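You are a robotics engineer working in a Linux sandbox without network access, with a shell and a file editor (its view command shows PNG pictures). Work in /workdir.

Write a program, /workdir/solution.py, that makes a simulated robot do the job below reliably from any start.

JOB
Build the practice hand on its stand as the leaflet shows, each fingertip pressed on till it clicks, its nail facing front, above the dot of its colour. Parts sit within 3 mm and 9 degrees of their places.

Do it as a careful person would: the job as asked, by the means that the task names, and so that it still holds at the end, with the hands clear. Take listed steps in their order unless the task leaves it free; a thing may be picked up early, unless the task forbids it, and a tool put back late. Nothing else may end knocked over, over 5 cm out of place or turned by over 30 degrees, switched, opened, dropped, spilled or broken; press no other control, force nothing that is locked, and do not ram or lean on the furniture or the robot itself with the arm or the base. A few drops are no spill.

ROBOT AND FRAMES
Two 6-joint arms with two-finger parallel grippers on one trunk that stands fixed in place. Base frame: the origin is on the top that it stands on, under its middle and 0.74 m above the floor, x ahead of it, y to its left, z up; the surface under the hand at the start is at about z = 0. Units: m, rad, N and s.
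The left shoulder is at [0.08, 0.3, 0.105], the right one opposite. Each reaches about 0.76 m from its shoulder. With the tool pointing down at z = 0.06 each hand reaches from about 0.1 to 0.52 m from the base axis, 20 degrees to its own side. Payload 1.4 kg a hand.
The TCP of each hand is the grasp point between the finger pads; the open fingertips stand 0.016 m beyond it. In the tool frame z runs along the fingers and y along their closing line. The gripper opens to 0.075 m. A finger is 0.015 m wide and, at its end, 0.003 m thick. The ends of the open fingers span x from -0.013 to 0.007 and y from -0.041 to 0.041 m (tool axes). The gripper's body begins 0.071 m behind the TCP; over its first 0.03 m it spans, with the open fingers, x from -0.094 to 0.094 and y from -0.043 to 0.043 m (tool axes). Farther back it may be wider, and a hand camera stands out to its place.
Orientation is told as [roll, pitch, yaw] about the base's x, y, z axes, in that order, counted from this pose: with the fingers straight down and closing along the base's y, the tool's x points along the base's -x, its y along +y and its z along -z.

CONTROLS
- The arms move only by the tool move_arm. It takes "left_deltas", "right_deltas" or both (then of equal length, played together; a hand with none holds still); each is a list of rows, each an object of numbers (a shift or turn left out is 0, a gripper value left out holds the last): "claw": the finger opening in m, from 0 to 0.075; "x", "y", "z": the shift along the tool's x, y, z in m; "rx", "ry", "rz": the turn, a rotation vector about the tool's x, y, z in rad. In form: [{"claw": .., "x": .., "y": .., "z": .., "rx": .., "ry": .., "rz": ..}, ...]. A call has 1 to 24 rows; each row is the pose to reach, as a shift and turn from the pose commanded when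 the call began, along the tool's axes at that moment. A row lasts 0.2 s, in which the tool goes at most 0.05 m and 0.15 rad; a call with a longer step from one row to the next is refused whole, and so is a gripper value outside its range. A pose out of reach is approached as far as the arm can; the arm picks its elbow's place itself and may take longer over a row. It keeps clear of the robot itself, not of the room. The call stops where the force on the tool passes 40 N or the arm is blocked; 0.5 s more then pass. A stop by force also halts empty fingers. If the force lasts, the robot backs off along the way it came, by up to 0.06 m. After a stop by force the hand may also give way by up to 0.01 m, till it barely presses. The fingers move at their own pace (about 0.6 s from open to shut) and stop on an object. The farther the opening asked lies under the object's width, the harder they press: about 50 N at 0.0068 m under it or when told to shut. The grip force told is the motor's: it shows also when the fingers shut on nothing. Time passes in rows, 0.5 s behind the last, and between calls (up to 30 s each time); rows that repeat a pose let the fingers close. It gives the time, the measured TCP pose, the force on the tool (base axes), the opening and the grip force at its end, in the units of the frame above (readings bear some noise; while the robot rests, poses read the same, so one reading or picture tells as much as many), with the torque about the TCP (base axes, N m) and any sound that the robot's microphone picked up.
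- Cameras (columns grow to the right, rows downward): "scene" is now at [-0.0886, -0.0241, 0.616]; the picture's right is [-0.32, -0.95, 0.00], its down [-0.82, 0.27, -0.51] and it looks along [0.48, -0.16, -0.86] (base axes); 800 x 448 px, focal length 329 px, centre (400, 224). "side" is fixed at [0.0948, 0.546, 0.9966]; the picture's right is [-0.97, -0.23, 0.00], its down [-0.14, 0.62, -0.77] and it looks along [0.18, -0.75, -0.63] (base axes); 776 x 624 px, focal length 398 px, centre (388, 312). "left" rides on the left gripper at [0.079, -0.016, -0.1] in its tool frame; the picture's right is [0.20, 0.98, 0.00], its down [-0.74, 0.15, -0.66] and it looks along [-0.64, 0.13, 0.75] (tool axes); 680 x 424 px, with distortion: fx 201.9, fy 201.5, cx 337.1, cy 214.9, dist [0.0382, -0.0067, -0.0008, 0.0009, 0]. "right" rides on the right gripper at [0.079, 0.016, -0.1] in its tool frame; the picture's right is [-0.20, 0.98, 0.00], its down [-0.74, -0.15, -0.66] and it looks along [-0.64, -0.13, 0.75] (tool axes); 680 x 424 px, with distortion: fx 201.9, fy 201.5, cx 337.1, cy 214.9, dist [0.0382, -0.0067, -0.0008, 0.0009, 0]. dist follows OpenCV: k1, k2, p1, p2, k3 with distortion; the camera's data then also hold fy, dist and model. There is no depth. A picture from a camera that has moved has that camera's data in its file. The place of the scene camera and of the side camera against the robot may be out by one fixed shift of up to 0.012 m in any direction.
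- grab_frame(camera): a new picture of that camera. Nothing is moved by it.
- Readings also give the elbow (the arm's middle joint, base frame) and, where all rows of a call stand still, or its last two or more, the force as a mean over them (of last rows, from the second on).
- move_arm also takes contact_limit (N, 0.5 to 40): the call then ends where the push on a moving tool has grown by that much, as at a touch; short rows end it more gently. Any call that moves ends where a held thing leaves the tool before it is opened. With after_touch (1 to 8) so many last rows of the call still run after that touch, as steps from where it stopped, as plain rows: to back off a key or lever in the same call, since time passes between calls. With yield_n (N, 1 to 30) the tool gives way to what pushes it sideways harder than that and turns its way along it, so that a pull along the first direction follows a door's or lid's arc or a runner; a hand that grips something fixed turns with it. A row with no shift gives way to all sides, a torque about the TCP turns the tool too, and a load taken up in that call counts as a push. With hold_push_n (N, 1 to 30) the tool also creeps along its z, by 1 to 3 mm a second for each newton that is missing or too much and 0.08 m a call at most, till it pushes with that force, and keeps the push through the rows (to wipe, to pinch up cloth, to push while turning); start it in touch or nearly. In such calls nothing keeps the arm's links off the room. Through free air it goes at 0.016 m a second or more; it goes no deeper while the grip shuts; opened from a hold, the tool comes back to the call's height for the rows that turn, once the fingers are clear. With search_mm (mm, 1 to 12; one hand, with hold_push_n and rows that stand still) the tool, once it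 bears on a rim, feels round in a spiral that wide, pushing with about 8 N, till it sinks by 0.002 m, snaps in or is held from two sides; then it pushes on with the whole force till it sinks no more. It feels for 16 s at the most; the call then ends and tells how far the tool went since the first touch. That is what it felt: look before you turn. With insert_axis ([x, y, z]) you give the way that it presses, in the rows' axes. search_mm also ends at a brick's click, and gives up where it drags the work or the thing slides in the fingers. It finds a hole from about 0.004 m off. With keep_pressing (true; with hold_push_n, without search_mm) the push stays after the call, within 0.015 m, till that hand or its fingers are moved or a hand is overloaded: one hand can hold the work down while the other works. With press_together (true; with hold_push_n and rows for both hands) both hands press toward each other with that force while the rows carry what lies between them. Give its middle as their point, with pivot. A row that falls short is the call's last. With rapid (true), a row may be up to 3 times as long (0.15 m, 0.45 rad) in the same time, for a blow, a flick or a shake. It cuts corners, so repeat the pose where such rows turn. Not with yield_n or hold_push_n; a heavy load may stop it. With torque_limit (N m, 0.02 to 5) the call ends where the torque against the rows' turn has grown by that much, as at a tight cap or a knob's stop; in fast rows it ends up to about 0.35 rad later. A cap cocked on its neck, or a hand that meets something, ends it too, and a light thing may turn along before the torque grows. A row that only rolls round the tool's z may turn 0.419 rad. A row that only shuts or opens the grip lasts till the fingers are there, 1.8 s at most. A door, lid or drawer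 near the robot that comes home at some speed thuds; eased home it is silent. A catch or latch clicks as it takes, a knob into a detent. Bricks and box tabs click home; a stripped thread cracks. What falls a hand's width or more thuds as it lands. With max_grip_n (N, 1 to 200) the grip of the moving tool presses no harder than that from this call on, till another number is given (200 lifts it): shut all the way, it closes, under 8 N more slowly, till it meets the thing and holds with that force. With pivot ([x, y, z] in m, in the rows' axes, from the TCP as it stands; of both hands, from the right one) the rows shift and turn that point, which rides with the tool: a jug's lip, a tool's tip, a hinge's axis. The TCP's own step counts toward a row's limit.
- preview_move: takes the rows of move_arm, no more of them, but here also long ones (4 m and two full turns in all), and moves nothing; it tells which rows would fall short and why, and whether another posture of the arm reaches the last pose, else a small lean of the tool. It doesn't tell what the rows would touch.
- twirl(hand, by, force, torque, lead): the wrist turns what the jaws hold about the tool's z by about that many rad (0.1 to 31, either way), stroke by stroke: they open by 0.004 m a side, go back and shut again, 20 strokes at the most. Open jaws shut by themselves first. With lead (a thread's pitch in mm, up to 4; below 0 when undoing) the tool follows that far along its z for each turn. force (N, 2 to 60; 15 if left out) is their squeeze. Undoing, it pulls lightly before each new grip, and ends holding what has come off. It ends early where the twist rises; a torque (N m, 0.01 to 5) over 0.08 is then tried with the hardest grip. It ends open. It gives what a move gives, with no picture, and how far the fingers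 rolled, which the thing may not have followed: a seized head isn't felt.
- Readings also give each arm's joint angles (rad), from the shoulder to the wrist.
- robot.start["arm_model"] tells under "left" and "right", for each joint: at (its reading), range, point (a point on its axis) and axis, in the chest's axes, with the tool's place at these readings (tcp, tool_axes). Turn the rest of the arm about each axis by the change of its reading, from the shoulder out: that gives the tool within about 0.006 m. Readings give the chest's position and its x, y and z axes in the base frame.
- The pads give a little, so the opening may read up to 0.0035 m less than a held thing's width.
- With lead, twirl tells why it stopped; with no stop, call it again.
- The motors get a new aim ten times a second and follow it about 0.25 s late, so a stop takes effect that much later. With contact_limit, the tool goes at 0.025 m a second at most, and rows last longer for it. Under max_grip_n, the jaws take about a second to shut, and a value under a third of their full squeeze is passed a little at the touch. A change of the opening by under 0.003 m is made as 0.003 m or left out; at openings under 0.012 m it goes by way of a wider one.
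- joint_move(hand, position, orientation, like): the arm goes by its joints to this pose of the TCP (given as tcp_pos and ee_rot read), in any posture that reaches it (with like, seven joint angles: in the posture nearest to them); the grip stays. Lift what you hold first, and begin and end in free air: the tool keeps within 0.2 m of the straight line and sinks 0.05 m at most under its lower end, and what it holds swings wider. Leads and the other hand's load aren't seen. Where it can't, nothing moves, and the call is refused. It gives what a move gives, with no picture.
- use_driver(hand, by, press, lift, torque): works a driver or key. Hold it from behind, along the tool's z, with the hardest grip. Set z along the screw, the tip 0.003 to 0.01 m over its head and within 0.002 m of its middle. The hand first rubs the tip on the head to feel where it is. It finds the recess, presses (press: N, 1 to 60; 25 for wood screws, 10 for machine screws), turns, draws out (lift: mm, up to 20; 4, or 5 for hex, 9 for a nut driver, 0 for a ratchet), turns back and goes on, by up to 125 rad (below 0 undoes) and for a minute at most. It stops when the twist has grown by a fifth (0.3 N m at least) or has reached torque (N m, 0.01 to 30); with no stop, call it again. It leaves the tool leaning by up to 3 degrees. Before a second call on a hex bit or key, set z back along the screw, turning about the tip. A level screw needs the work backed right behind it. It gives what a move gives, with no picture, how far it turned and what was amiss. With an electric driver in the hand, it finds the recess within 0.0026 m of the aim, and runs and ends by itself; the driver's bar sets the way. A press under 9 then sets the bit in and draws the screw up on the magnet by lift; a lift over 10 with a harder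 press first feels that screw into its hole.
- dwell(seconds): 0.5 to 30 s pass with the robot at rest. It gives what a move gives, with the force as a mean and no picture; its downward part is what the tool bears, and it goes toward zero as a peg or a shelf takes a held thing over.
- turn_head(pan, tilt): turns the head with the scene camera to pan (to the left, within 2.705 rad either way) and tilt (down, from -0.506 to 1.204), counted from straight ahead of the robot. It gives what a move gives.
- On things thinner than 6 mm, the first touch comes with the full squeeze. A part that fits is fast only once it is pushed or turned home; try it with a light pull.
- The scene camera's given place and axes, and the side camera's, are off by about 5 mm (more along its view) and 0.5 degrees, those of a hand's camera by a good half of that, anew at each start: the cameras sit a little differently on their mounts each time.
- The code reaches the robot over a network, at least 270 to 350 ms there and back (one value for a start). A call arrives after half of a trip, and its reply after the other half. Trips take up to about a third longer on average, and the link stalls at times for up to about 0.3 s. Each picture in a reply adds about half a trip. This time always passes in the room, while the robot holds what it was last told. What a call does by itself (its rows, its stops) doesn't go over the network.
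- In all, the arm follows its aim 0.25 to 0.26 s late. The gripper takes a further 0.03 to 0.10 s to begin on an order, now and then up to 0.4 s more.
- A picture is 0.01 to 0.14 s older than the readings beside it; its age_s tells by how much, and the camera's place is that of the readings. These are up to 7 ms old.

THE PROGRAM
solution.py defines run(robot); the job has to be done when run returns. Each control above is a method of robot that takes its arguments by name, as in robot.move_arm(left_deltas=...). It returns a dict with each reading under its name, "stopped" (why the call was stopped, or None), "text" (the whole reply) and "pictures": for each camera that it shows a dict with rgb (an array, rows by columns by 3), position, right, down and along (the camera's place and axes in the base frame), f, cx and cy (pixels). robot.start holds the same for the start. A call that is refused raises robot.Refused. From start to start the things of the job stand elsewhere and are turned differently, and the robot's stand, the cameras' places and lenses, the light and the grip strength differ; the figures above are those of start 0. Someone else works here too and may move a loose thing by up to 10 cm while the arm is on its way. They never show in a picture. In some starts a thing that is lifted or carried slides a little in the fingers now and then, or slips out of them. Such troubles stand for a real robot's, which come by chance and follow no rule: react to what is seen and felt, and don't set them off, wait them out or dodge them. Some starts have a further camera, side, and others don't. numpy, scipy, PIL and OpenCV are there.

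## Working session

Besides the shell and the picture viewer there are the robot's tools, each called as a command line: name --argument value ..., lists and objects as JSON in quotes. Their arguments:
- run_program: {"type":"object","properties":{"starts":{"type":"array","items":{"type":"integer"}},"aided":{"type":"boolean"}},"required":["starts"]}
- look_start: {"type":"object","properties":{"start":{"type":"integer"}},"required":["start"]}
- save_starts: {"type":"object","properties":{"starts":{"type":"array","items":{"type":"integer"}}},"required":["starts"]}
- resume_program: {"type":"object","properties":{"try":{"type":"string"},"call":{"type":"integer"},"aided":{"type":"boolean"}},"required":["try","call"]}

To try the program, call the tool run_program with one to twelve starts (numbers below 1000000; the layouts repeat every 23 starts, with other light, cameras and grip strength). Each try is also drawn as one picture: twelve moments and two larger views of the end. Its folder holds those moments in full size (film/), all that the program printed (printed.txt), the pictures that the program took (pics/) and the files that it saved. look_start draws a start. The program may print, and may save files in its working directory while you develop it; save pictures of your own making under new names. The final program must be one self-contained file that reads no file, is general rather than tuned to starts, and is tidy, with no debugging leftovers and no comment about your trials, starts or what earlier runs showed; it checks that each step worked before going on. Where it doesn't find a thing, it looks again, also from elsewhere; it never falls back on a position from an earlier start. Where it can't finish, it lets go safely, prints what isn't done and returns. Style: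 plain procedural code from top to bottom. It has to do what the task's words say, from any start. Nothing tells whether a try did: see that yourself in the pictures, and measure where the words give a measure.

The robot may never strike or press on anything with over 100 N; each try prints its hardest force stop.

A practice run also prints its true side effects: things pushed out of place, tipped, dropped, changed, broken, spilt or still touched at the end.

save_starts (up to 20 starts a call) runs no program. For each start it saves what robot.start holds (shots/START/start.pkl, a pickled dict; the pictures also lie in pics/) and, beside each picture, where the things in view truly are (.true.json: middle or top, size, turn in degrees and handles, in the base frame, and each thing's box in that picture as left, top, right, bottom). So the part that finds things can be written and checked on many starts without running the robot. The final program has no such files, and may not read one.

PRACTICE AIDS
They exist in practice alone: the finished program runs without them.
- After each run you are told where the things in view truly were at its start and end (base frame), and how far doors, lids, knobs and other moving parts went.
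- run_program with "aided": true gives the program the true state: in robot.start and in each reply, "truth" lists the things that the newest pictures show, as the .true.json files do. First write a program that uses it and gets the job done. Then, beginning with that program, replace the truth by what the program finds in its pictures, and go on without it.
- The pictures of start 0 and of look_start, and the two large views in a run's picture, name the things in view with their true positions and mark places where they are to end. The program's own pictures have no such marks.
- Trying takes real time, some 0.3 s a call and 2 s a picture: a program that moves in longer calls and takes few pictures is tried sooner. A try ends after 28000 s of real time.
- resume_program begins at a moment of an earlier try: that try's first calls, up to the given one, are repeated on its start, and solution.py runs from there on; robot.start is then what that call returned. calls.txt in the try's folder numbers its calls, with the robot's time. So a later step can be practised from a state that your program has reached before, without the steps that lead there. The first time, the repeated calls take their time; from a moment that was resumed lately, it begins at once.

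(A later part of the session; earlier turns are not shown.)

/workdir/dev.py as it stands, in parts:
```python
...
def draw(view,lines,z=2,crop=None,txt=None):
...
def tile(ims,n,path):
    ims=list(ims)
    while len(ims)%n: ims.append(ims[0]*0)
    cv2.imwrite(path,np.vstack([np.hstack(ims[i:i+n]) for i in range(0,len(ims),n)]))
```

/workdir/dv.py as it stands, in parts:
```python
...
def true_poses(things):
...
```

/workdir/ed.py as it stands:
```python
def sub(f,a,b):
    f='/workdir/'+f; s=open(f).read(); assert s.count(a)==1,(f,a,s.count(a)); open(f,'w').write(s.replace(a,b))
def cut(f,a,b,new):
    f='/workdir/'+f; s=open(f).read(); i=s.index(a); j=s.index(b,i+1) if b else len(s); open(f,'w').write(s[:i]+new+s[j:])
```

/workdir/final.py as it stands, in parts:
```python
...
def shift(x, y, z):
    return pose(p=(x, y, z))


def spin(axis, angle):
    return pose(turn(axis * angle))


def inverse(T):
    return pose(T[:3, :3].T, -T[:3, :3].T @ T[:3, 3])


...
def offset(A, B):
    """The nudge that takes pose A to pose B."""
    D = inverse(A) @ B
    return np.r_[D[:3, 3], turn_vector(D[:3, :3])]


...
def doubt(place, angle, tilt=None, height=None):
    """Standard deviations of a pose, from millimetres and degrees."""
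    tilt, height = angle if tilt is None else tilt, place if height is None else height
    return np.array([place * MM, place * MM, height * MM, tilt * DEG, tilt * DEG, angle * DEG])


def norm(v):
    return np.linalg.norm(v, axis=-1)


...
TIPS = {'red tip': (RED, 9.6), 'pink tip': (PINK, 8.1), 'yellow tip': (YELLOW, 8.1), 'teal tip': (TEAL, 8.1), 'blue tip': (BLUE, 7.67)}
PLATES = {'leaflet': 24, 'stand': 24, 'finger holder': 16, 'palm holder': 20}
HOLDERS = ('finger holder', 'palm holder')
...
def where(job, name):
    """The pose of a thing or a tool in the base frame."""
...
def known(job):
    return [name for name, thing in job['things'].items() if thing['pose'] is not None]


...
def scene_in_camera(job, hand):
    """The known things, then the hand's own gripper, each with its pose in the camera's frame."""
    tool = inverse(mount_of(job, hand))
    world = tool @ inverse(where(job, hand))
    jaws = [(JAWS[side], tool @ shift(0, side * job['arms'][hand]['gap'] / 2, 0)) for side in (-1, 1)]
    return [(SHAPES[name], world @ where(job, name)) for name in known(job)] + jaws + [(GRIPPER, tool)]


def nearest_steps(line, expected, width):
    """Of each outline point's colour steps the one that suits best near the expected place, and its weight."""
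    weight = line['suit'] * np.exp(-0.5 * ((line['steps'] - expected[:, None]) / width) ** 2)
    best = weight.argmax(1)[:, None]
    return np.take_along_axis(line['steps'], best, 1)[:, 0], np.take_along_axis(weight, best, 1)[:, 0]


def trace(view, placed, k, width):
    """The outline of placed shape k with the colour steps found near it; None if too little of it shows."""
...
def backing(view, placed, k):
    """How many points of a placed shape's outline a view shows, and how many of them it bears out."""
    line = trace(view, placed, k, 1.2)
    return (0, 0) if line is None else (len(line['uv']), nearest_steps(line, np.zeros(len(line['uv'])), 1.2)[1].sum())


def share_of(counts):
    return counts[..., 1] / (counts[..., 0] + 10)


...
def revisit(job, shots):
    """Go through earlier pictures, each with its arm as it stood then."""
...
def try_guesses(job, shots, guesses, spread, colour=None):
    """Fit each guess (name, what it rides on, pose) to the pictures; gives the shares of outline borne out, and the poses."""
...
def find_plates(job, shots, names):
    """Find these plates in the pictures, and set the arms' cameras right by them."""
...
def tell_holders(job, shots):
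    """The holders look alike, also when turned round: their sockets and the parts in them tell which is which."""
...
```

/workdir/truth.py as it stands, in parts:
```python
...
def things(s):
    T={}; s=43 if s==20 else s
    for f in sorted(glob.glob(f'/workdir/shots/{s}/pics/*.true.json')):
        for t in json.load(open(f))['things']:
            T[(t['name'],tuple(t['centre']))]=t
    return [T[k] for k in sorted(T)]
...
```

View /workdir/v/a.png

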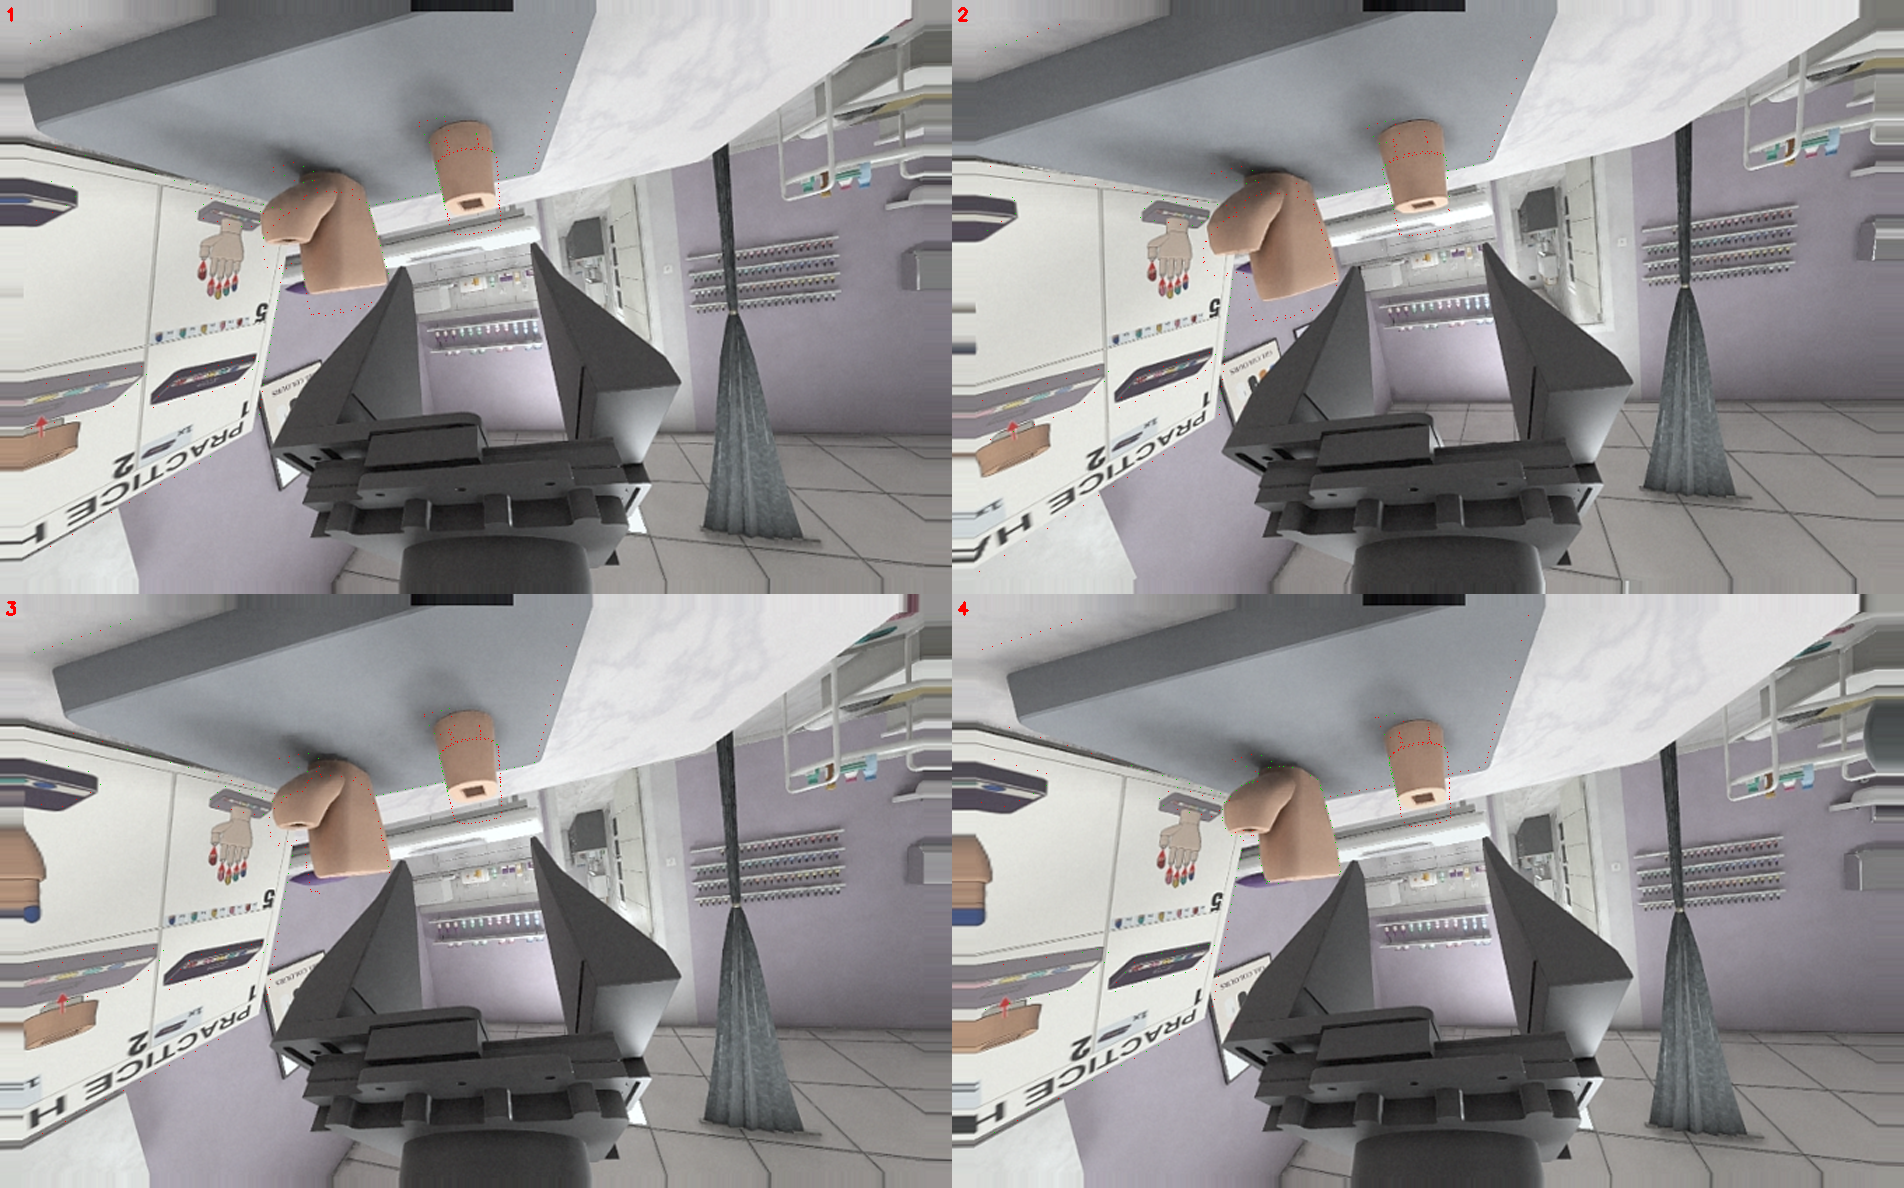

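```bash
cd /workdir && export OMP_NUM_THREADS=1 OPENBLAS_NUM_THREADS=1; cat truth.py rp.py; ls runs/*/survey1.pkl | wc -l;  ls runs/*/survey1.pkl | sed 's/runs.//;s/.survey1.pkl//' | tr '\n' ' '; ls st | head -80 | tr '\n' ' '
```

```text
import json,glob,pickle
def things(s):
    T={}; s=43 if s==20 else s
    for f in sorted(glob.glob(f'/workdir/shots/{s}/pics/*.true.json')):
        for t in json.load(open(f))['things']:
            T[(t['name'],tuple(t['centre']))]=t
    return [T[k] for k in sorted(T)]
def start(s): return pickle.load(open(f'/workdir/shots/{s}/start.pkl','rb'))
"replay of the saved surveys"
import sys; sys.path.insert(0,'/workdir')
exec(open('/workdir/dv.py').read())
import truth as TR
RUN={s:f'/workdir/runs/{23 if s<3 else 24 if s<13 else 26:03d}_start{43 if s==20 else s}' for s in range(23)}
class Replay:
    Refused=Exception
    def __init__(r,s): r.raw=pickle.load(open(RUN[s]+'/survey.pkl','rb')); r.start=r.raw[0]['reading']
    def grab_frame(r,camera): return dict(pictures={camera:r.now['pic']})
    def dwell(r,seconds): return r.now['reading']
    def at(r,job,k): r.now=r.raw[k]; job['arms'][r.now['hand']]['way']=r.now['way']; note(job,r.now['reading']); return r.now['hand']
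60
034_start0 034_start1 034_start3 034_start4 035_start10 035_start11 035_start12 035_start13 035_start5 035_start6 035_start7 035_start9 038_start10 038_start12 038_start13 038_start14 038_start15 038_start16 038_start5 038_start7 044_start12 044_start15 044_start18 044_start20 044_start21 044_start22 044_start5 044_start8 045_start12 045_start22 045_start28 045_start30 045_start36 045_start37 045_start41 045_start66 047_start116 047_start118 047_start121 047_start123 047_start126 047_start128 047_start135 047_start137 048_start138 048_start140 048_start142 048_start147 048_start148 048_start153 048_start154 048_start155 051_start166 051_start167 051_start168 051_start173 051_start175 051_start179 051_start180 051_start182 0.pkl 0b.pkl 1.pkl 10.pkl 10b.pkl 11.pkl 11b.pkl 12.pkl 12b.pkl 13.pkl 13b.pkl 14.pkl 14b.pkl 15.pkl 15b.pkl 16.pkl 16b.pkl 17.pkl 17b.pkl 18.pkl 18b.pkl 19.pkl 19b.pkl 1b.pkl 2.pkl 20.pkl 20b.pkl 21.pkl 21b.pkl 22.pkl 22b.pkl 2b.pkl 3.pkl 3b.pkl 4.pkl 4b.pkl 5.pkl 5b.pkl 6.pkl 6b.pkl 7.pkl 7b.pkl 8.pkl 8b.pkl 9.pkl 9b.pkl 
```

```bash
cd /workdir && export OMP_NUM_THREADS=1 OPENBLAS_NUM_THREADS=1; cat > t59.py <<'E'
"plates from saved surveys: cache after find_plates"
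exec(open('/workdir/rs.py').read())
def load_survey(run,k=1):
    job,shots=pickle.load(open(f'runs/{run}/survey{k}.pkl','rb'))
    for s in shots: s['picture']=dict(s['picture'],rgb=cv2.imdecode(s['picture']['rgb'],1))
    return job,shots
def perr(job,TP):
    out=[]
    for n in PLATES:
        if n not in known(job): out.append(n[:3]+' LOST'); continue
        if n not in TP: continue
        d=offset(TP[n],where(job,n)); a=d[5]/DEG
        out.append('%s %3.0f %3.0f %4.0f'%(n[:3],d[0]*1e3,d[1]*1e3,a))
    return ' | '.join(out)
if __name__=='__main__' and 't59' in sys.argv[0]:
  runs=[f.split('/')[1] for f in sorted(glob.glob('runs/*/survey1.pkl'))][int(sys.argv[1])::2]
  for run in runs:
    job,shots=load_survey(run); s=int(run.split('start')[1])%23; TP=true_poses(TR.things(s))
    find_plates(job,shots,list(PLATES)); pickle.dump(job,open(f'st/p_{run}.pkl','wb'))
    tell_holders(job,shots); print(run,s,perr(job,TP),flush=True)
E
(python3 t59.py 0 > o1 2>&1 &  python3 t59.py 1 > o2 2>&1; wait); cat o1 o2 | sort -k2 -n
```

```text
034_start0 0 sta   0  -1    0 | fin  -1   2    0 | pal  -0   1   -0
048_start138 0 sta  -0  -0    0 | fin   1   1    0 | pal   0   0   -0
034_start1 1 lea   8   2   -1 | sta   2  -4    0 | fin   5  -0   -0 | pal   5   4   -0
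047_start116 1 lea   6   3   -1 | sta   4  -3   -0 | fin   5   2   -0 | pal   3   7   -0
048_start140 2 lea  -0   1   -0 | sta  -1  -1   -0 | fin  -1   1    0 | pal   4   7    4
034_start3 3 sta   1  -3   -0 | fin  -1   3   -2 | pal   1   2    0
047_start118 3 sta   3  -3    0 | fin  -1   6   -0 | pal  -1   3    0
034_start4 4 sta   6   5   -1 | fin  -2   5   -0 | pal   1  11   -1
048_start142 4 sta   6   4   -1 | fin  -1   3   -1 | pal   1  11   -1
035_start5 5 sta  -3  -0   -1 | fin   4  -3   -1 | pal   2   7   -1
038_start5 5 sta  -3   1   -1 | fin   4  -5   -1 | pal   2   6   -1
044_start5 5 sta  -3  -3   -1 | fin   2   0   -1 | pal   0   8   -1
045_start28 5 sta  -3  -0   -1 | fin   4  -2   -1 | pal   2   6   -1
051_start166 5 sta  -3  -3   -1 | fin   3   2   -0 | pal   1   8   -1
035_start6 6 sta   2  -3   -1 | fin  -0   2   -0 | pal  -0   5   -0
047_start121 6 sta   3  -4   -1 | fin  -1   3   -0 | pal  -0   5   -0
051_start167 6 sta   4  -4   -0 | fin  -2   4    0 | pal  -1   5   -0
035_start7 7 lea  -9  -9   -0 | sta   6   9    0 | fin  -4  -8    1 | pal   5 -14    1
038_start7 7 lea  -7  -8   -1 | sta   6   7    0 | fin  -4  -7    1 | pal  -4 -11    1
045_start30 7 lea  -6  -4   -0 | sta   4   4    0 | fin  -4  -3    0 | pal   7  -5    1
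051_start168 7 lea  -6  -5    0 | sta   4   5    0 | fin  -3  -3    0 | pal   4  -5    0
044_start8 8 lea   4   5   -1 | sta   2   4   -0 | fin   3   5   -0 | pal   4   4   -0
047_start123 8 lea   6   8   -1 | sta   3   8   -0 | fin   5   7   -0 | pal   7   6   -0
035_start9 9 lea  -1  -6    0 | sta   4  -5    1 | fin   1  -4    0 | pal  -1 -10    0
048_start147 9 lea   2  -3   -0 | sta   3  -3    0 | fin   1  -4   -0 | pal   1  -4    0
035_start10 10 sta  -6  -3   -1 | fin   7  -8   -1 | pal   6   0   -1
038_start10 10 sta  -5  -3   -1 | fin   6  -7   -1 | pal   5   0   -1
048_start148 10 sta  -7  -4   -1 | fin   7  -9   -1 | pal   6   1   -1
035_start11 11 lea   1  -5   -0 | sta  -5   2   -0 | fin   1  -4    0 | pal   0  -5    1
047_start126 11 lea   0  -5   -0 | sta  -5   2    0 | fin   1  -4    0 | pal  -0  -6    1
035_start12 12 lea -10 -19    2 | sta  19   6    2 | fin  -4 -11    2 | pal -17 -25    2
038_start12 12 lea  -9 -16    1 | sta  17   4    2 | fin  -4  -9    2 | pal -15 -21    2
044_start12 12 lea  -8 -15    1 | sta  16   4    2 | fin  -3  -9    2 | pal -14 -20    2
045_start12 12 lea  -9 -16    1 | sta  17   4    2 | fin  -4  -9    2 | pal -15 -21    2
051_start173 12 lea  -9 -15    1 | sta  16   3    1 | fin  -4  -9    1 | pal -14 -19    2
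035_start13 13 sta   7   2   -1 | fin   0   3   -1 | pal  -0  10   -1
038_start13 13 sta   7   2   -1 | fin   0   3   -1 | pal  -0  10   -1
045_start36 13 sta   6   3   -1 | fin  -1   4   -1 | pal  -1   9   -1
047_start128 13 sta   6   2   -1 | fin  -0   4   -1 | pal  -1   9   -1
038_start14 14 lea  -1  -3   -1 | sta  -1   3   -0 | fin  -2  -3   -0 | pal  -2  -2    0
045_start37 14 lea  -2  -3   -1 | sta  -1   4   -0 | fin  -2  -3   -0 | pal  -2  -4    0
051_start175 14 lea   2   2   -1 | sta   1  -1   -1 | fin   1   0   -0 | pal   0   3   -0
038_start15 15 lea  -2  -9    0 | sta   4   9    1 | fin  -2  -9    0 | pal  -3 -11    0
044_start15 15 lea  -3 -11   -0 | sta   6  11    1 | fin  -2 -10    0 | pal  -4 -13    0
048_start153 15 lea  -0  -9    0 | sta   3   9    0 | fin  -0  -9   -0 | pal   6 -10    1
038_start16 16 lea  -3  -8   -0 | sta  -8  -1   -0 | fin  -1  -6    0 | pal  -2  -1   -0
048_start154 16 lea  -3  -6   -0 | sta  -7   2   -1 | fin  -4  -6   -0 | pal  -4  -3   -0
048_start155 17 lea  -5  -7    0 | sta  -4  -8    1 | fin  -2  -5    1 | pal   9 -12    1
044_start18 18 lea  -1   0    0 | sta  -1   0    1 | fin  -0   1    0 | pal   7   9   -0
045_start41 18 lea  -0   1    0 | sta   0   1    1 | fin   0   1    0 | pal   9   7    1
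051_start179 18 lea  -0   2    0 | sta  -0  -0    1 | fin   0   1    0 | pal   8   9 -180
051_start180 19 lea   9   3   -1 | sta  -5   3   -1 | fin   6  -2   -1 | pal   5   6   -1
044_start20 20 lea  -5  -3   -1 | sta  -2  -5    0 | fin  -3  -3    0 | pal  -4  -3    0
045_start66 20 lea  -7  -6   -0 | sta   0  -8    1 | fin  -4  -4    1 | pal  -4 -10    1
047_start135 20 lea  -8  -8   -0 | sta  -1 -10    1 | fin  -5  -5    1 | pal  -5 -11    1
044_start21 21 sta  -1  -4    0 | fin   4   2    0 | pal   2  -5    0
051_start182 21 sta  -2  -4    0 | fin   5   1    0 | pal   2  -5    0
044_start22 22 lea  -2  -5   -1 | sta  -4   1   -0 | fin  -1  -3    1 | pal  -0  -5    1
045_start22 22 lea  -2  -4   -1 | sta  -4   0   -0 | fin  -1  -3    1 | pal   0  -5    1
047_start137 22 lea  -4  -0    0 | sta  -4   3   -0 | fin  -3  -1    1 | pal  -2  -5    1
```

```bash
cd /workdir && export OMP_NUM_THREADS=1 OPENBLAS_NUM_THREADS=1; cat > t60.py <<'E'
exec(open('/workdir/t59.py').read())
run=sys.argv[1]
_,shots=load_survey(run); job=pickle.load(open(f'st/p_{run}.pkl','rb')); tell_holders(job,shots)
ims=[]
for v in revisit(job,shots):
    placed=scene_in_camera(job,v['hand']); k=known(job).index('palm holder'); l=trace(v,placed,k,1.2)
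    if l:
        l['weight']=nearest_steps(l,np.zeros(len(l['uv'])),1.2)[1]; c=l['uv'].mean(0)
        ims.append(draw(v,{'a':l},3,(c[0]-105,c[1]-75,210,150),'%s %.2f d %.2f'%(v['hand'],l['weight'].mean(),norm(placed[k][1][:3,3]))))
tile(ims[:9],3,'v/a.png')
E
python3 t60.py 051_start179
```

```text
(no output)
```

View /workdir/v/a.png

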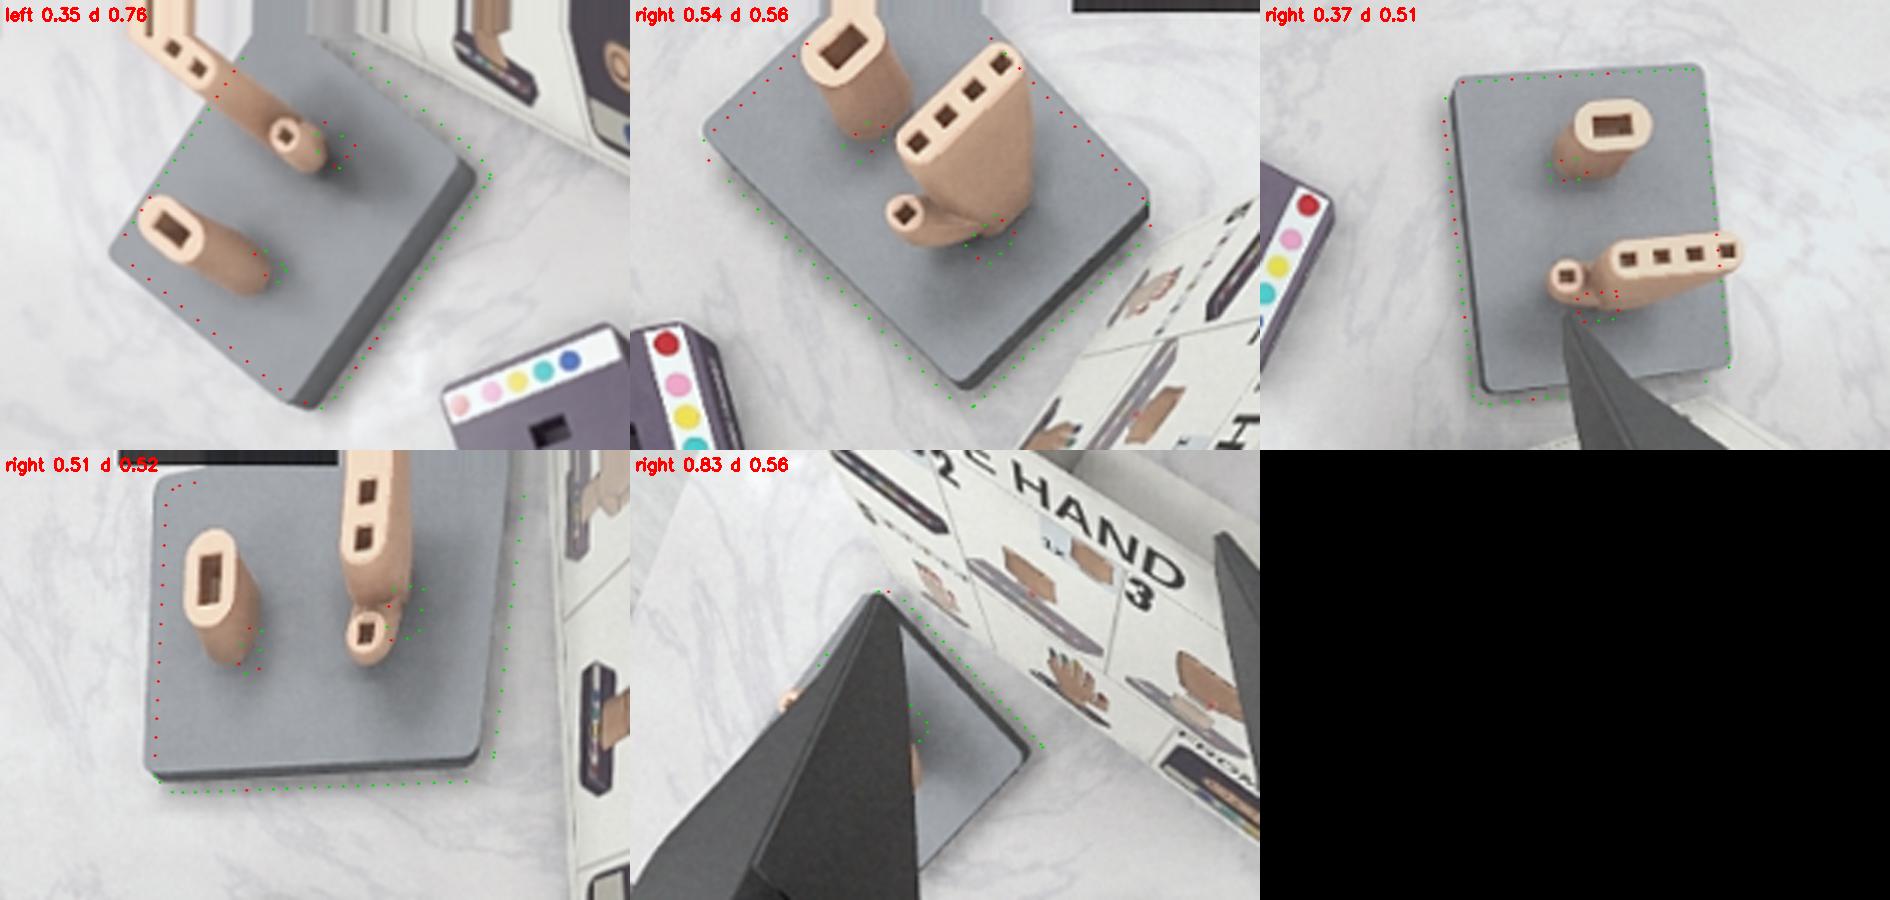

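```bash
cd /workdir && export OMP_NUM_THREADS=1 OPENBLAS_NUM_THREADS=1; cat > t61.py <<'E'
exec(open('/workdir/t59.py').read())
def merits(job,shots,TP):
    places = [where(job, name) @ shift(0, 0, -PLATES[name] * MM) for name in HOLDERS]
    tries = [(name, T @ spin(EZ, half) @ shift(0, 0, PLATES[name] * MM)) for name in HOLDERS for T in places for half in (0, np.pi)]
    counts = [0] * len(tries)
    for view in revisit(job, shots):
        gripper = scene_in_camera(job, view['hand'])[-3:]
        for k, (name, T) in enumerate(tries):
            T = inverse(view['camera']) @ T
            bare, parts = [(SHAPES[name], T)] + gripper, [(SHAPES[part], T @ S) for part, (on, S) in STORES.items() if on == name]
            counts[k] = counts[k] + np.array([backing(view, bare, 0)] + [backing(view, parts + bare, n) for n in range(len(parts))])
    m=np.array([np.maximum(share_of(each) - 0.2, 0).sum() for each in counts]); out=[]
    for h in range(2):
        ks=range(4*h,4*h+4); right=min(ks,key=lambda k:norm(offset(TP[tries[k][0]],tries[k][1])))
        d=offset(TP[tries[right][0]],tries[right][1])
        out.append('%.2f/%.2f/%.2f (%3.0f %3.0f)'%(m[right],m[right^1],max(m[right^2],m[right^3]),d[0]*1e3,d[1]*1e3))
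    return ' '.join(out)
if 't61' in sys.argv[0]:
  runs=[f.split('/')[1] for f in sorted(glob.glob('runs/*/survey1.pkl'))][int(sys.argv[1])::2]
  for run in runs:
    _,shots=load_survey(run); s=int(run.split('start')[1])%23; TP=true_poses(TR.things(s)); job=pickle.load(open(f'st/p_{run}.pkl','rb'))
    a=merits(job,shots,TP); t=time.time()
    for name in HOLDERS:
        guesses=[(name,None,where(job,name)@shift(x,y,0)) for x in(-.01,0,.01) for y in(-.01,0,.01)]
        shares,poses=try_guesses(job,shots,guesses,doubt(4,2,.05,.1),GREY)
        put(job,name,None,poses[shares.argmax()],doubt(3,1,.05,.1))
    t=time.time()-t
    print('%-13s %2d'%(run,s),a,' => ',merits(job,shots,TP),'%.0fs'%t,flush=True)
E
(python3 t61.py 0 > o1 2>&1 &  python3 t61.py 1 > o2 2>&1; wait); cat o1 o2 | sort -k2 -n
```

```text
034_start0     0 4.38/2.63/0.44 ( -1   2) 1.08/0.47/0.54 ( -0   1)  =>  0.99/0.89/0.26 (  1  -4) 0.39/0.39/0.28 ( -1  -5) 3s
048_start138   0 4.25/2.53/0.44 (  1   1) 1.08/0.48/0.52 (  0   0)  =>  0.85/1.00/0.25 (  2   6) 0.27/0.20/0.25 (  1   6) 3s
034_start1     1 4.35/2.36/0.36 (  5  -0) 1.66/0.46/0.44 (  5   4)  =>  0.78/0.66/0.18 (  3  -5) 1.20/0.25/0.16 (  2   4) 3s
047_start116   1 4.69/2.61/0.40 (  5   2) 1.74/0.52/0.49 (  3   7)  =>  3.98/2.31/0.28 (  2   2) 0.56/0.31/0.40 (  4  12) 4s
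048_start140   2 3.99/1.70/0.19 ( -1   1) 0.39/0.26/0.36 (  4   7)  =>  3.97/1.70/0.31 ( -1   1) 0.77/0.27/0.36 ( -4   3) 3s
034_start3     3 3.24/2.20/0.45 ( -1   3) 1.48/0.51/0.40 (  1   2)  =>  0.38/0.18/0.27 (  3  -4) 0.51/0.38/0.08 (  0  -3) 3s
047_start118   3 3.60/2.29/0.45 ( -1   6) 1.53/0.53/0.53 ( -1   3)  =>  0.16/0.36/0.14 ( -4  13) 0.32/0.16/0.10 ( -4   7) 3s
034_start4     4 3.77/2.35/0.41 ( -2   5) 0.97/0.45/0.47 (  1  11)  =>  0.42/0.78/0.41 ( -0  10) 0.95/0.45/0.18 (  1  12) 3s
048_start142   4 3.77/2.34/0.39 ( -1   3) 0.97/0.45/0.48 (  1  11)  =>  0.30/0.66/0.25 (  1   8) 0.59/0.29/0.15 (  5  12) 3s
035_start5     5 3.33/2.35/0.46 (  4  -3) 1.52/0.44/0.54 (  2   7)  =>  2.31/1.59/0.16 (  7  -4) 0.41/0.19/0.34 (  5  12) 3s
038_start5     5 3.46/2.34/0.46 (  4  -5) 1.59/0.45/0.53 (  2   6)  =>  0.35/0.62/0.18 (  3   1) 0.46/0.21/0.27 (  5  11) 4s
044_start5     5 3.42/2.41/0.46 (  2   0) 1.49/0.44/0.54 (  0   8)  =>  2.39/1.60/0.17 (  5  -0) 0.43/0.20/0.35 (  3  13) 4s
045_start28    5 3.28/2.22/0.45 (  4  -2) 1.54/0.42/0.54 (  2   6)  =>  0.29/0.17/0.32 (  8  -9) 1.28/0.33/0.04 ( -0   7) 4s
051_start166   5 3.17/2.09/0.46 (  3   2) 1.50/0.45/0.53 (  1   8)  =>  0.72/0.61/0.10 (  4  -4) 0.16/0.14/0.27 (  4   2) 3s
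035_start6     6 3.79/2.38/0.45 ( -0   2) 1.61/0.41/0.52 ( -0   5)  =>  0.51/0.85/0.28 ( -1   8) 1.29/0.27/0.28 ( -3   5) 3s
047_start121   6 3.72/2.32/0.44 ( -1   3) 1.56/0.39/0.49 ( -0   5)  =>  0.41/0.23/0.27 (  3  -4) 1.22/0.26/0.06 (  3   5) 4s
051_start167   6 3.62/2.27/0.44 ( -2   4) 1.55/0.40/0.52 ( -1   5)  =>  0.42/0.14/0.08 (  2  -3) 0.20/0.12/0.03 (  2  10) 3s
035_start7     7 3.07/1.48/0.31 ( -4  -8) 0.74/0.33/0.35 (  5 -14)  =>  2.17/1.09/0.39 ( -8  -9) 1.32/0.37/0.20 ( -5 -14) 3s
038_start7     7 3.05/1.45/0.43 ( -4  -7) 1.50/0.41/0.32 ( -4 -11)  =>  0.66/0.36/0.28 ( -9 -12) 0.87/0.21/0.09 ( -8 -12) 4s
045_start30    7 4.18/1.73/0.26 ( -4  -3) 0.60/0.34/0.35 (  7  -5)  =>  0.39/0.25/0.37 ( -9  -8) 1.24/0.39/0.08 ( -4  -6) 3s
051_start168   7 4.17/1.67/0.13 ( -3  -3) 0.68/0.29/0.30 (  4  -5)  =>  0.47/0.31/0.24 ( -8  -8) 0.54/0.28/0.08 ( -5 -12) 3s
044_start8     8 4.24/1.74/0.37 (  3   5) 0.59/0.46/0.34 (  4   4)  =>  2.44/1.19/0.12 (  2   1) 0.25/0.20/0.23 (  5  10) 4s
047_start123   8 3.98/1.67/0.37 (  5   7) 0.57/0.44/0.32 (  7   6)  =>  2.91/1.29/0.13 (  1   6) 0.05/0.03/0.23 (  3  11) 3s
035_start9     9 3.08/1.44/0.42 (  1  -4) 0.91/0.47/0.32 ( -1 -10)  =>  0.47/0.31/0.10 ( -5 -10) 0.01/0.19/0.11 ( -6 -16) 3s
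048_start147   9 3.45/1.53/0.48 (  1  -4) 1.04/0.49/0.32 (  1  -4)  =>  3.06/1.37/0.12 ( -0  -2) 0.02/0.21/0.30 ( -5 -10) 3s
035_start10   10 3.45/2.25/0.38 (  7  -8) 0.99/0.38/0.49 (  6   0)  =>  3.41/2.22/0.06 (  7  -8) 0.15/0.08/0.49 (  9   6) 3s
038_start10   10 3.68/2.30/0.39 (  6  -7) 1.00/0.38/0.49 (  5   0)  =>  0.41/0.22/0.21 (  9 -13) 0.34/0.17/0.05 (  6   5) 3s
048_start148  10 3.62/2.40/0.34 (  7  -9) 0.94/0.31/0.45 (  6   1)  =>  2.34/1.60/0.04 ( 10 -10) 0.12/0.06/0.30 ( 10   7) 3s
035_start11   11 3.64/2.04/0.38 (  1  -4) 1.06/0.43/0.38 (  0  -5)  =>  0.25/0.41/0.15 ( -2   1) 0.39/0.28/0.21 (  2  -9) 4s
047_start126  11 3.72/2.06/0.40 (  1  -4) 1.10/0.46/0.40 ( -0  -6)  =>  0.25/0.47/0.21 ( -2   1) 0.67/0.22/0.19 (  3  -5) 4s
035_start12   12 4.03/1.62/0.39 ( -4 -11) 1.37/0.57/0.35 (-17 -25)  =>  4.02/1.62/0.39 ( -4 -11) 1.33/0.54/0.35 (-17 -24) 3s
038_start12   12 4.08/1.68/0.40 ( -4  -9) 1.49/0.60/0.35 (-15 -21)  =>  0.28/0.20/0.22 ( -8 -14) 0.28/0.16/0.06 (-19 -16) 3s
044_start12   12 4.07/1.65/0.43 ( -3  -9) 1.33/0.58/0.34 (-14 -20)  =>  1.59/0.74/0.21 (  1  -7) 0.30/0.17/0.22 (-18 -15) 4s
045_start12   12 4.13/1.60/0.40 ( -4  -9) 1.51/0.63/0.35 (-15 -21)  =>  0.32/0.19/0.10 ( -8 -14) 0.01/0.13/0.08 (-21 -28) 3s
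051_start173  12 4.23/1.78/0.43 ( -4  -9) 1.59/0.60/0.37 (-14 -19)  =>  1.84/0.91/0.32 ( -0  -7) 0.91/0.34/0.25 (-20 -20) 3s
035_start13   13 3.81/2.21/0.49 (  0   3) 1.64/0.50/0.54 ( -0  10)  =>  3.79/2.23/0.06 ( -0   4) 0.12/0.25/0.54 ( -4   4) 3s
038_start13   13 3.68/2.26/0.48 (  0   3) 1.62/0.49/0.56 ( -0  10)  =>  0.40/0.73/0.24 (  3   8) 0.42/0.36/0.18 ( -1   5) 3s
045_start36   13 3.85/2.35/0.45 ( -1   4) 1.58/0.46/0.53 ( -1   9)  =>  0.31/0.68/0.24 (  1  10) 0.50/0.39/0.20 ( -1   4) 3s
047_start128  13 3.87/2.29/0.47 ( -0   4) 1.64/0.48/0.53 ( -1   9)  =>  0.29/0.59/0.26 (  2  10) 0.45/0.39/0.18 ( -1   3) 3s
038_start14   14 4.10/1.96/0.34 ( -2  -3) 0.53/0.41/0.43 ( -2  -2)  =>  0.79/0.48/0.18 ( -5  -8) 0.23/0.20/0.13 ( -2  -9) 3s
045_start37   14 3.89/1.86/0.38 ( -2  -3) 0.54/0.43/0.37 ( -2  -4)  =>  2.23/1.26/0.30 ( -4  -7) 0.27/0.21/0.23 ( -6  -4) 3s
051_start175  14 3.78/1.80/0.30 (  1   0) 0.51/0.40/0.40 (  0   3)  =>  2.78/1.43/0.31 (  1  -3) 0.33/0.26/0.29 ( -4   2) 3s
038_start15   15 4.36/1.95/0.30 ( -2  -9) 0.99/0.38/0.41 ( -3 -11)  =>  2.88/1.38/0.03 ( -5 -10) 0.00/0.09/0.26 ( -9 -18) 3s
044_start15   15 4.06/1.82/0.29 ( -2 -10) 0.96/0.38/0.39 ( -4 -13)  =>  0.74/0.61/0.07 ( -1  -5) 0.21/0.25/0.21 ( -2 -18) 4s
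048_start153  15 3.96/1.81/0.18 ( -0  -9) 0.48/0.20/0.36 (  6 -10)  =>  2.38/1.12/0.09 ( -3  -5) 0.20/0.14/0.26 (  2  -4) 3s
038_start16   16 3.62/1.65/0.18 ( -1  -6) 0.22/0.19/0.42 ( -2  -1)  =>  1.64/0.99/0.19 ( -4  -2) 0.27/0.21/0.19 ( -2  -3) 3s
048_start154  16 4.19/1.81/0.22 ( -4  -6) 0.53/0.30/0.36 ( -4  -3)  =>  3.86/1.70/0.16 ( -4  -5) 0.06/0.11/0.35 ( -9 -12) 3s
048_start155  17 3.58/1.80/0.30 ( -2  -5) 0.63/0.33/0.38 (  9 -12)  =>  2.36/1.32/0.41 ( -4  -3) 1.57/0.48/0.28 ( -2 -12) 3s
044_start18   18 3.74/1.61/0.15 ( -0   1) 0.26/0.25/0.37 (  7   9)  =>  0.03/0.09/0.32 (  5   6) 1.17/0.24/0.06 ( -1  -1) 4s
045_start41   18 3.82/1.63/0.21 (  0   1) 0.22/0.22/0.41 (  9   7)  =>  1.84/1.01/0.36 (  1   4) 1.34/0.37/0.27 ( -0  -3) 3s
051_start179  18 3.97/1.70/0.27 (  0   1) 0.24/0.26/0.39 (  8   9)  =>  1.76/1.00/0.33 (  1   4) 1.20/0.32/0.27 ( -1  -1) 3s
051_start180  19 4.21/2.52/0.48 (  6  -2) 1.53/0.42/0.52 (  5   6)  =>  0.17/0.11/0.12 ( 11  -9) 0.22/0.27/0.03 (  2   1) 3s
044_start20   20 4.23/1.78/0.34 ( -3  -3) 1.13/0.48/0.37 ( -4  -3)  =>  0.48/0.28/0.17 ( -8  -7) 0.28/0.21/0.09 ( -5 -10) 4s
045_start66   20 4.25/1.78/0.33 ( -4  -4) 1.13/0.45/0.38 ( -4 -10)  =>  3.12/1.52/0.16 ( -4  -6) 0.45/0.24/0.29 ( -2 -14) 3s
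047_start135  20 4.35/1.83/0.35 ( -5  -5) 1.09/0.44/0.39 ( -5 -11)  =>  4.30/1.80/0.36 ( -5  -5) 1.08/0.44/0.39 ( -6 -11) 3s
044_start21   21 4.38/1.82/0.57 (  4   2) 1.45/0.62/0.39 (  2  -5)  =>  0.40/0.24/0.24 ( -1  -3) 0.23/0.18/0.08 ( -2  -0) 4s
051_start182  21 4.19/1.85/0.50 (  5   1) 1.69/0.64/0.39 (  2  -5)  =>  2.32/1.12/0.51 (  1  -0) 1.70/0.64/0.23 (  2  -5) 3s
044_start22   22 2.62/1.37/0.37 ( -1  -3) 1.44/0.38/0.34 ( -0  -5)  =>  2.10/1.05/0.21 ( -5  -4) 1.02/0.29/0.21 (  3  -5) 4s
045_start22   22 2.72/1.41/0.37 ( -1  -3) 1.42/0.38/0.33 (  0  -5)  =>  0.69/0.39/0.23 ( -5  -7) 0.92/0.18/0.05 ( -3  -5) 3s
047_start137  22 3.64/1.66/0.40 ( -3  -1) 1.53/0.40/0.38 ( -2  -5)  =>  2.49/1.21/0.13 ( -7  -2) 0.27/0.25/0.24 (  1 -10) 3s
```

```bash
cd /workdir && export OMP_NUM_THREADS=1 OPENBLAS_NUM_THREADS=1; python3 - <<'E'
from ed import sub
sub('t61.py',"(name,None,where(job,name)@shift(x,y,0))","(name,'stand',inverse(where(job,'stand'))@where(job,name)@shift(x,y,0))")
sub('t61.py',"put(job,name,None,poses[shares.argmax()]","put(job,name,None,where(job,'stand')@poses[shares.argmax()]")
E
(python3 t61.py 0 > o1 2>&1 &  python3 t61.py 1 > o2 2>&1; wait); cat o1 o2 | sort -k2 -n | sed 's/([^)]*)//g'
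```

```text
034_start0     0 4.38/2.63/0.44  1.08/0.47/0.54   =>  4.30/2.63/0.44  1.09/0.48/0.53  3s
048_start138   0 4.25/2.53/0.44  1.08/0.48/0.52   =>  4.21/2.43/0.43  1.07/0.49/0.51  3s
034_start1     1 4.35/2.36/0.36  1.66/0.46/0.44   =>  4.34/2.32/0.36  1.66/0.46/0.43  3s
047_start116   1 4.69/2.61/0.40  1.74/0.52/0.49   =>  4.64/2.61/0.40  1.73/0.51/0.49  3s
048_start140   2 3.99/1.70/0.19  0.39/0.26/0.36   =>  3.87/1.66/0.46  1.31/0.45/0.36  3s
034_start3     3 3.24/2.20/0.45  1.48/0.51/0.40   =>  3.31/2.16/0.43  1.46/0.51/0.47  2s
047_start118   3 3.60/2.29/0.45  1.53/0.53/0.53   =>  3.44/2.20/0.44  1.53/0.54/0.52  3s
034_start4     4 3.77/2.35/0.41  0.97/0.45/0.47   =>  3.61/2.35/0.42  1.03/0.49/0.46  2s
048_start142   4 3.77/2.34/0.39  0.97/0.45/0.48   =>  3.58/2.30/0.40  1.05/0.50/0.47  3s
035_start5     5 3.33/2.35/0.46  1.52/0.44/0.54   =>  3.20/2.28/0.46  1.51/0.43/0.54  2s
038_start5     5 3.46/2.34/0.46  1.59/0.45/0.53   =>  3.31/2.29/0.46  1.58/0.45/0.52  2s
044_start5     5 3.42/2.41/0.46  1.49/0.44/0.54   =>  3.27/2.38/0.45  1.49/0.43/0.52  2s
045_start28    5 3.28/2.22/0.45  1.54/0.42/0.54   =>  3.22/2.17/0.46  1.53/0.42/0.53  3s
051_start166   5 3.17/2.09/0.46  1.50/0.45/0.53   =>  3.20/2.12/0.46  1.45/0.44/0.53  3s
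035_start6     6 3.79/2.38/0.45  1.61/0.41/0.52   =>  3.80/2.40/0.45  1.59/0.41/0.52  3s
047_start121   6 3.72/2.32/0.44  1.56/0.39/0.49   =>  3.70/2.28/0.43  1.55/0.39/0.48  3s
051_start167   6 3.62/2.27/0.44  1.55/0.40/0.52   =>  3.57/2.24/0.43  1.52/0.40/0.52  3s
035_start7     7 3.07/1.48/0.31  0.74/0.33/0.35   =>  3.03/1.46/0.41  1.33/0.39/0.35  2s
038_start7     7 3.05/1.45/0.43  1.50/0.41/0.32   =>  2.99/1.44/0.46  1.46/0.42/0.32  2s
045_start30    7 4.18/1.73/0.26  0.60/0.34/0.35   =>  4.18/1.74/0.44  1.39/0.40/0.35  3s
051_start168   7 4.17/1.67/0.13  0.68/0.29/0.30   =>  4.22/1.69/0.46  1.38/0.39/0.30  3s
044_start8     8 4.24/1.74/0.37  0.59/0.46/0.34   =>  4.24/1.73/0.39  0.57/0.44/0.34  2s
047_start123   8 3.98/1.67/0.37  0.57/0.44/0.32   =>  3.98/1.67/0.40  0.55/0.43/0.31  3s
035_start9     9 3.08/1.44/0.42  0.91/0.47/0.32   =>  3.14/1.43/0.45  0.87/0.45/0.31  2s
048_start147   9 3.45/1.53/0.48  1.04/0.49/0.32   =>  3.45/1.50/0.50  1.02/0.48/0.32  3s
035_start10   10 3.45/2.25/0.38  0.99/0.38/0.49   =>  3.50/2.29/0.37  0.96/0.37/0.50  2s
038_start10   10 3.68/2.30/0.39  1.00/0.38/0.49   =>  3.68/2.29/0.38  0.99/0.38/0.48  2s
048_start148  10 3.62/2.40/0.34  0.94/0.31/0.45   =>  3.57/2.40/0.34  0.94/0.32/0.45  3s
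035_start11   11 3.64/2.04/0.38  1.06/0.43/0.38   =>  3.79/2.10/0.37  1.07/0.43/0.38  2s
047_start126  11 3.72/2.06/0.40  1.10/0.46/0.40   =>  3.78/2.08/0.39  1.12/0.46/0.41  3s
035_start12   12 4.03/1.62/0.39  1.37/0.57/0.35   =>  3.95/1.64/0.40  1.34/0.57/0.34  2s
038_start12   12 4.08/1.68/0.40  1.49/0.60/0.35   =>  4.06/1.67/0.43  1.39/0.55/0.35  2s
044_start12   12 4.07/1.65/0.43  1.33/0.58/0.34   =>  4.04/1.66/0.46  1.31/0.55/0.34  2s
045_start12   12 4.13/1.60/0.40  1.51/0.63/0.35   =>  4.09/1.60/0.43  1.47/0.62/0.35  3s
051_start173  12 4.23/1.78/0.43  1.59/0.60/0.37   =>  4.24/1.79/0.45  1.50/0.56/0.37  3s
035_start13   13 3.81/2.21/0.49  1.64/0.50/0.54   =>  3.77/2.20/0.49  1.63/0.50/0.53  2s
038_start13   13 3.68/2.26/0.48  1.62/0.49/0.56   =>  3.71/2.25/0.48  1.62/0.50/0.55  2s
045_start36   13 3.85/2.35/0.45  1.58/0.46/0.53   =>  3.67/2.25/0.45  1.57/0.45/0.53  3s
047_start128  13 3.87/2.29/0.47  1.64/0.48/0.53   =>  3.64/2.19/0.47  1.64/0.48/0.53  3s
038_start14   14 4.10/1.96/0.34  0.53/0.41/0.43   =>  4.10/1.96/0.38  0.50/0.39/0.42  2s
045_start37   14 3.89/1.86/0.38  0.54/0.43/0.37   =>  3.86/1.86/0.40  0.51/0.40/0.37  3s
051_start175  14 3.78/1.80/0.30  0.51/0.40/0.40   =>  3.81/1.80/0.36  0.50/0.41/0.39  3s
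038_start15   15 4.36/1.95/0.30  0.99/0.38/0.41   =>  4.29/1.93/0.33  0.92/0.36/0.41  2s
044_start15   15 4.06/1.82/0.29  0.96/0.38/0.39   =>  4.18/1.84/0.31  0.93/0.36/0.39  2s
048_start153  15 3.96/1.81/0.18  0.48/0.20/0.36   =>  4.06/1.81/0.32  0.89/0.29/0.36  3s
038_start16   16 3.62/1.65/0.18  0.22/0.19/0.42   =>  3.83/1.72/0.32  0.93/0.28/0.42  2s
048_start154  16 4.19/1.81/0.22  0.53/0.30/0.36   =>  4.38/1.86/0.29  0.87/0.34/0.36  3s
048_start155  17 3.58/1.80/0.30  0.63/0.33/0.38   =>  3.58/1.80/0.42  1.58/0.49/0.38  3s
044_start18   18 3.74/1.61/0.15  0.26/0.25/0.37   =>  3.73/1.59/0.37  1.43/0.35/0.37  2s
045_start41   18 3.82/1.63/0.21  0.22/0.22/0.41   =>  3.78/1.62/0.36  1.45/0.40/0.40  3s
051_start179  18 3.97/1.70/0.27  0.24/0.26/0.39   =>  4.00/1.70/0.34  1.32/0.36/0.39  3s
051_start180  19 4.21/2.52/0.48  1.53/0.42/0.52   =>  4.15/2.51/0.47  1.51/0.41/0.51  3s
044_start20   20 4.23/1.78/0.34  1.13/0.48/0.37   =>  4.17/1.78/0.38  1.08/0.47/0.37  2s
045_start66   20 4.25/1.78/0.33  1.13/0.45/0.38   =>  4.28/1.81/0.34  1.12/0.44/0.37  3s
047_start135  20 4.35/1.83/0.35  1.09/0.44/0.39   =>  4.35/1.83/0.35  1.06/0.42/0.39  3s
044_start21   21 4.38/1.82/0.57  1.45/0.62/0.39   =>  4.33/1.80/0.60  1.38/0.59/0.39  2s
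051_start182  21 4.19/1.85/0.50  1.69/0.64/0.39   =>  4.19/1.85/0.52  1.70/0.64/0.39  3s
044_start22   22 2.62/1.37/0.37  1.44/0.38/0.34   =>  2.57/1.36/0.37  1.44/0.38/0.34  2s
045_start22   22 2.72/1.41/0.37  1.42/0.38/0.33   =>  2.59/1.35/0.38  1.43/0.37/0.33  3s
047_start137  22 3.64/1.66/0.40  1.53/0.40/0.38   =>  3.56/1.61/0.39  1.54/0.40/0.38  3s
```

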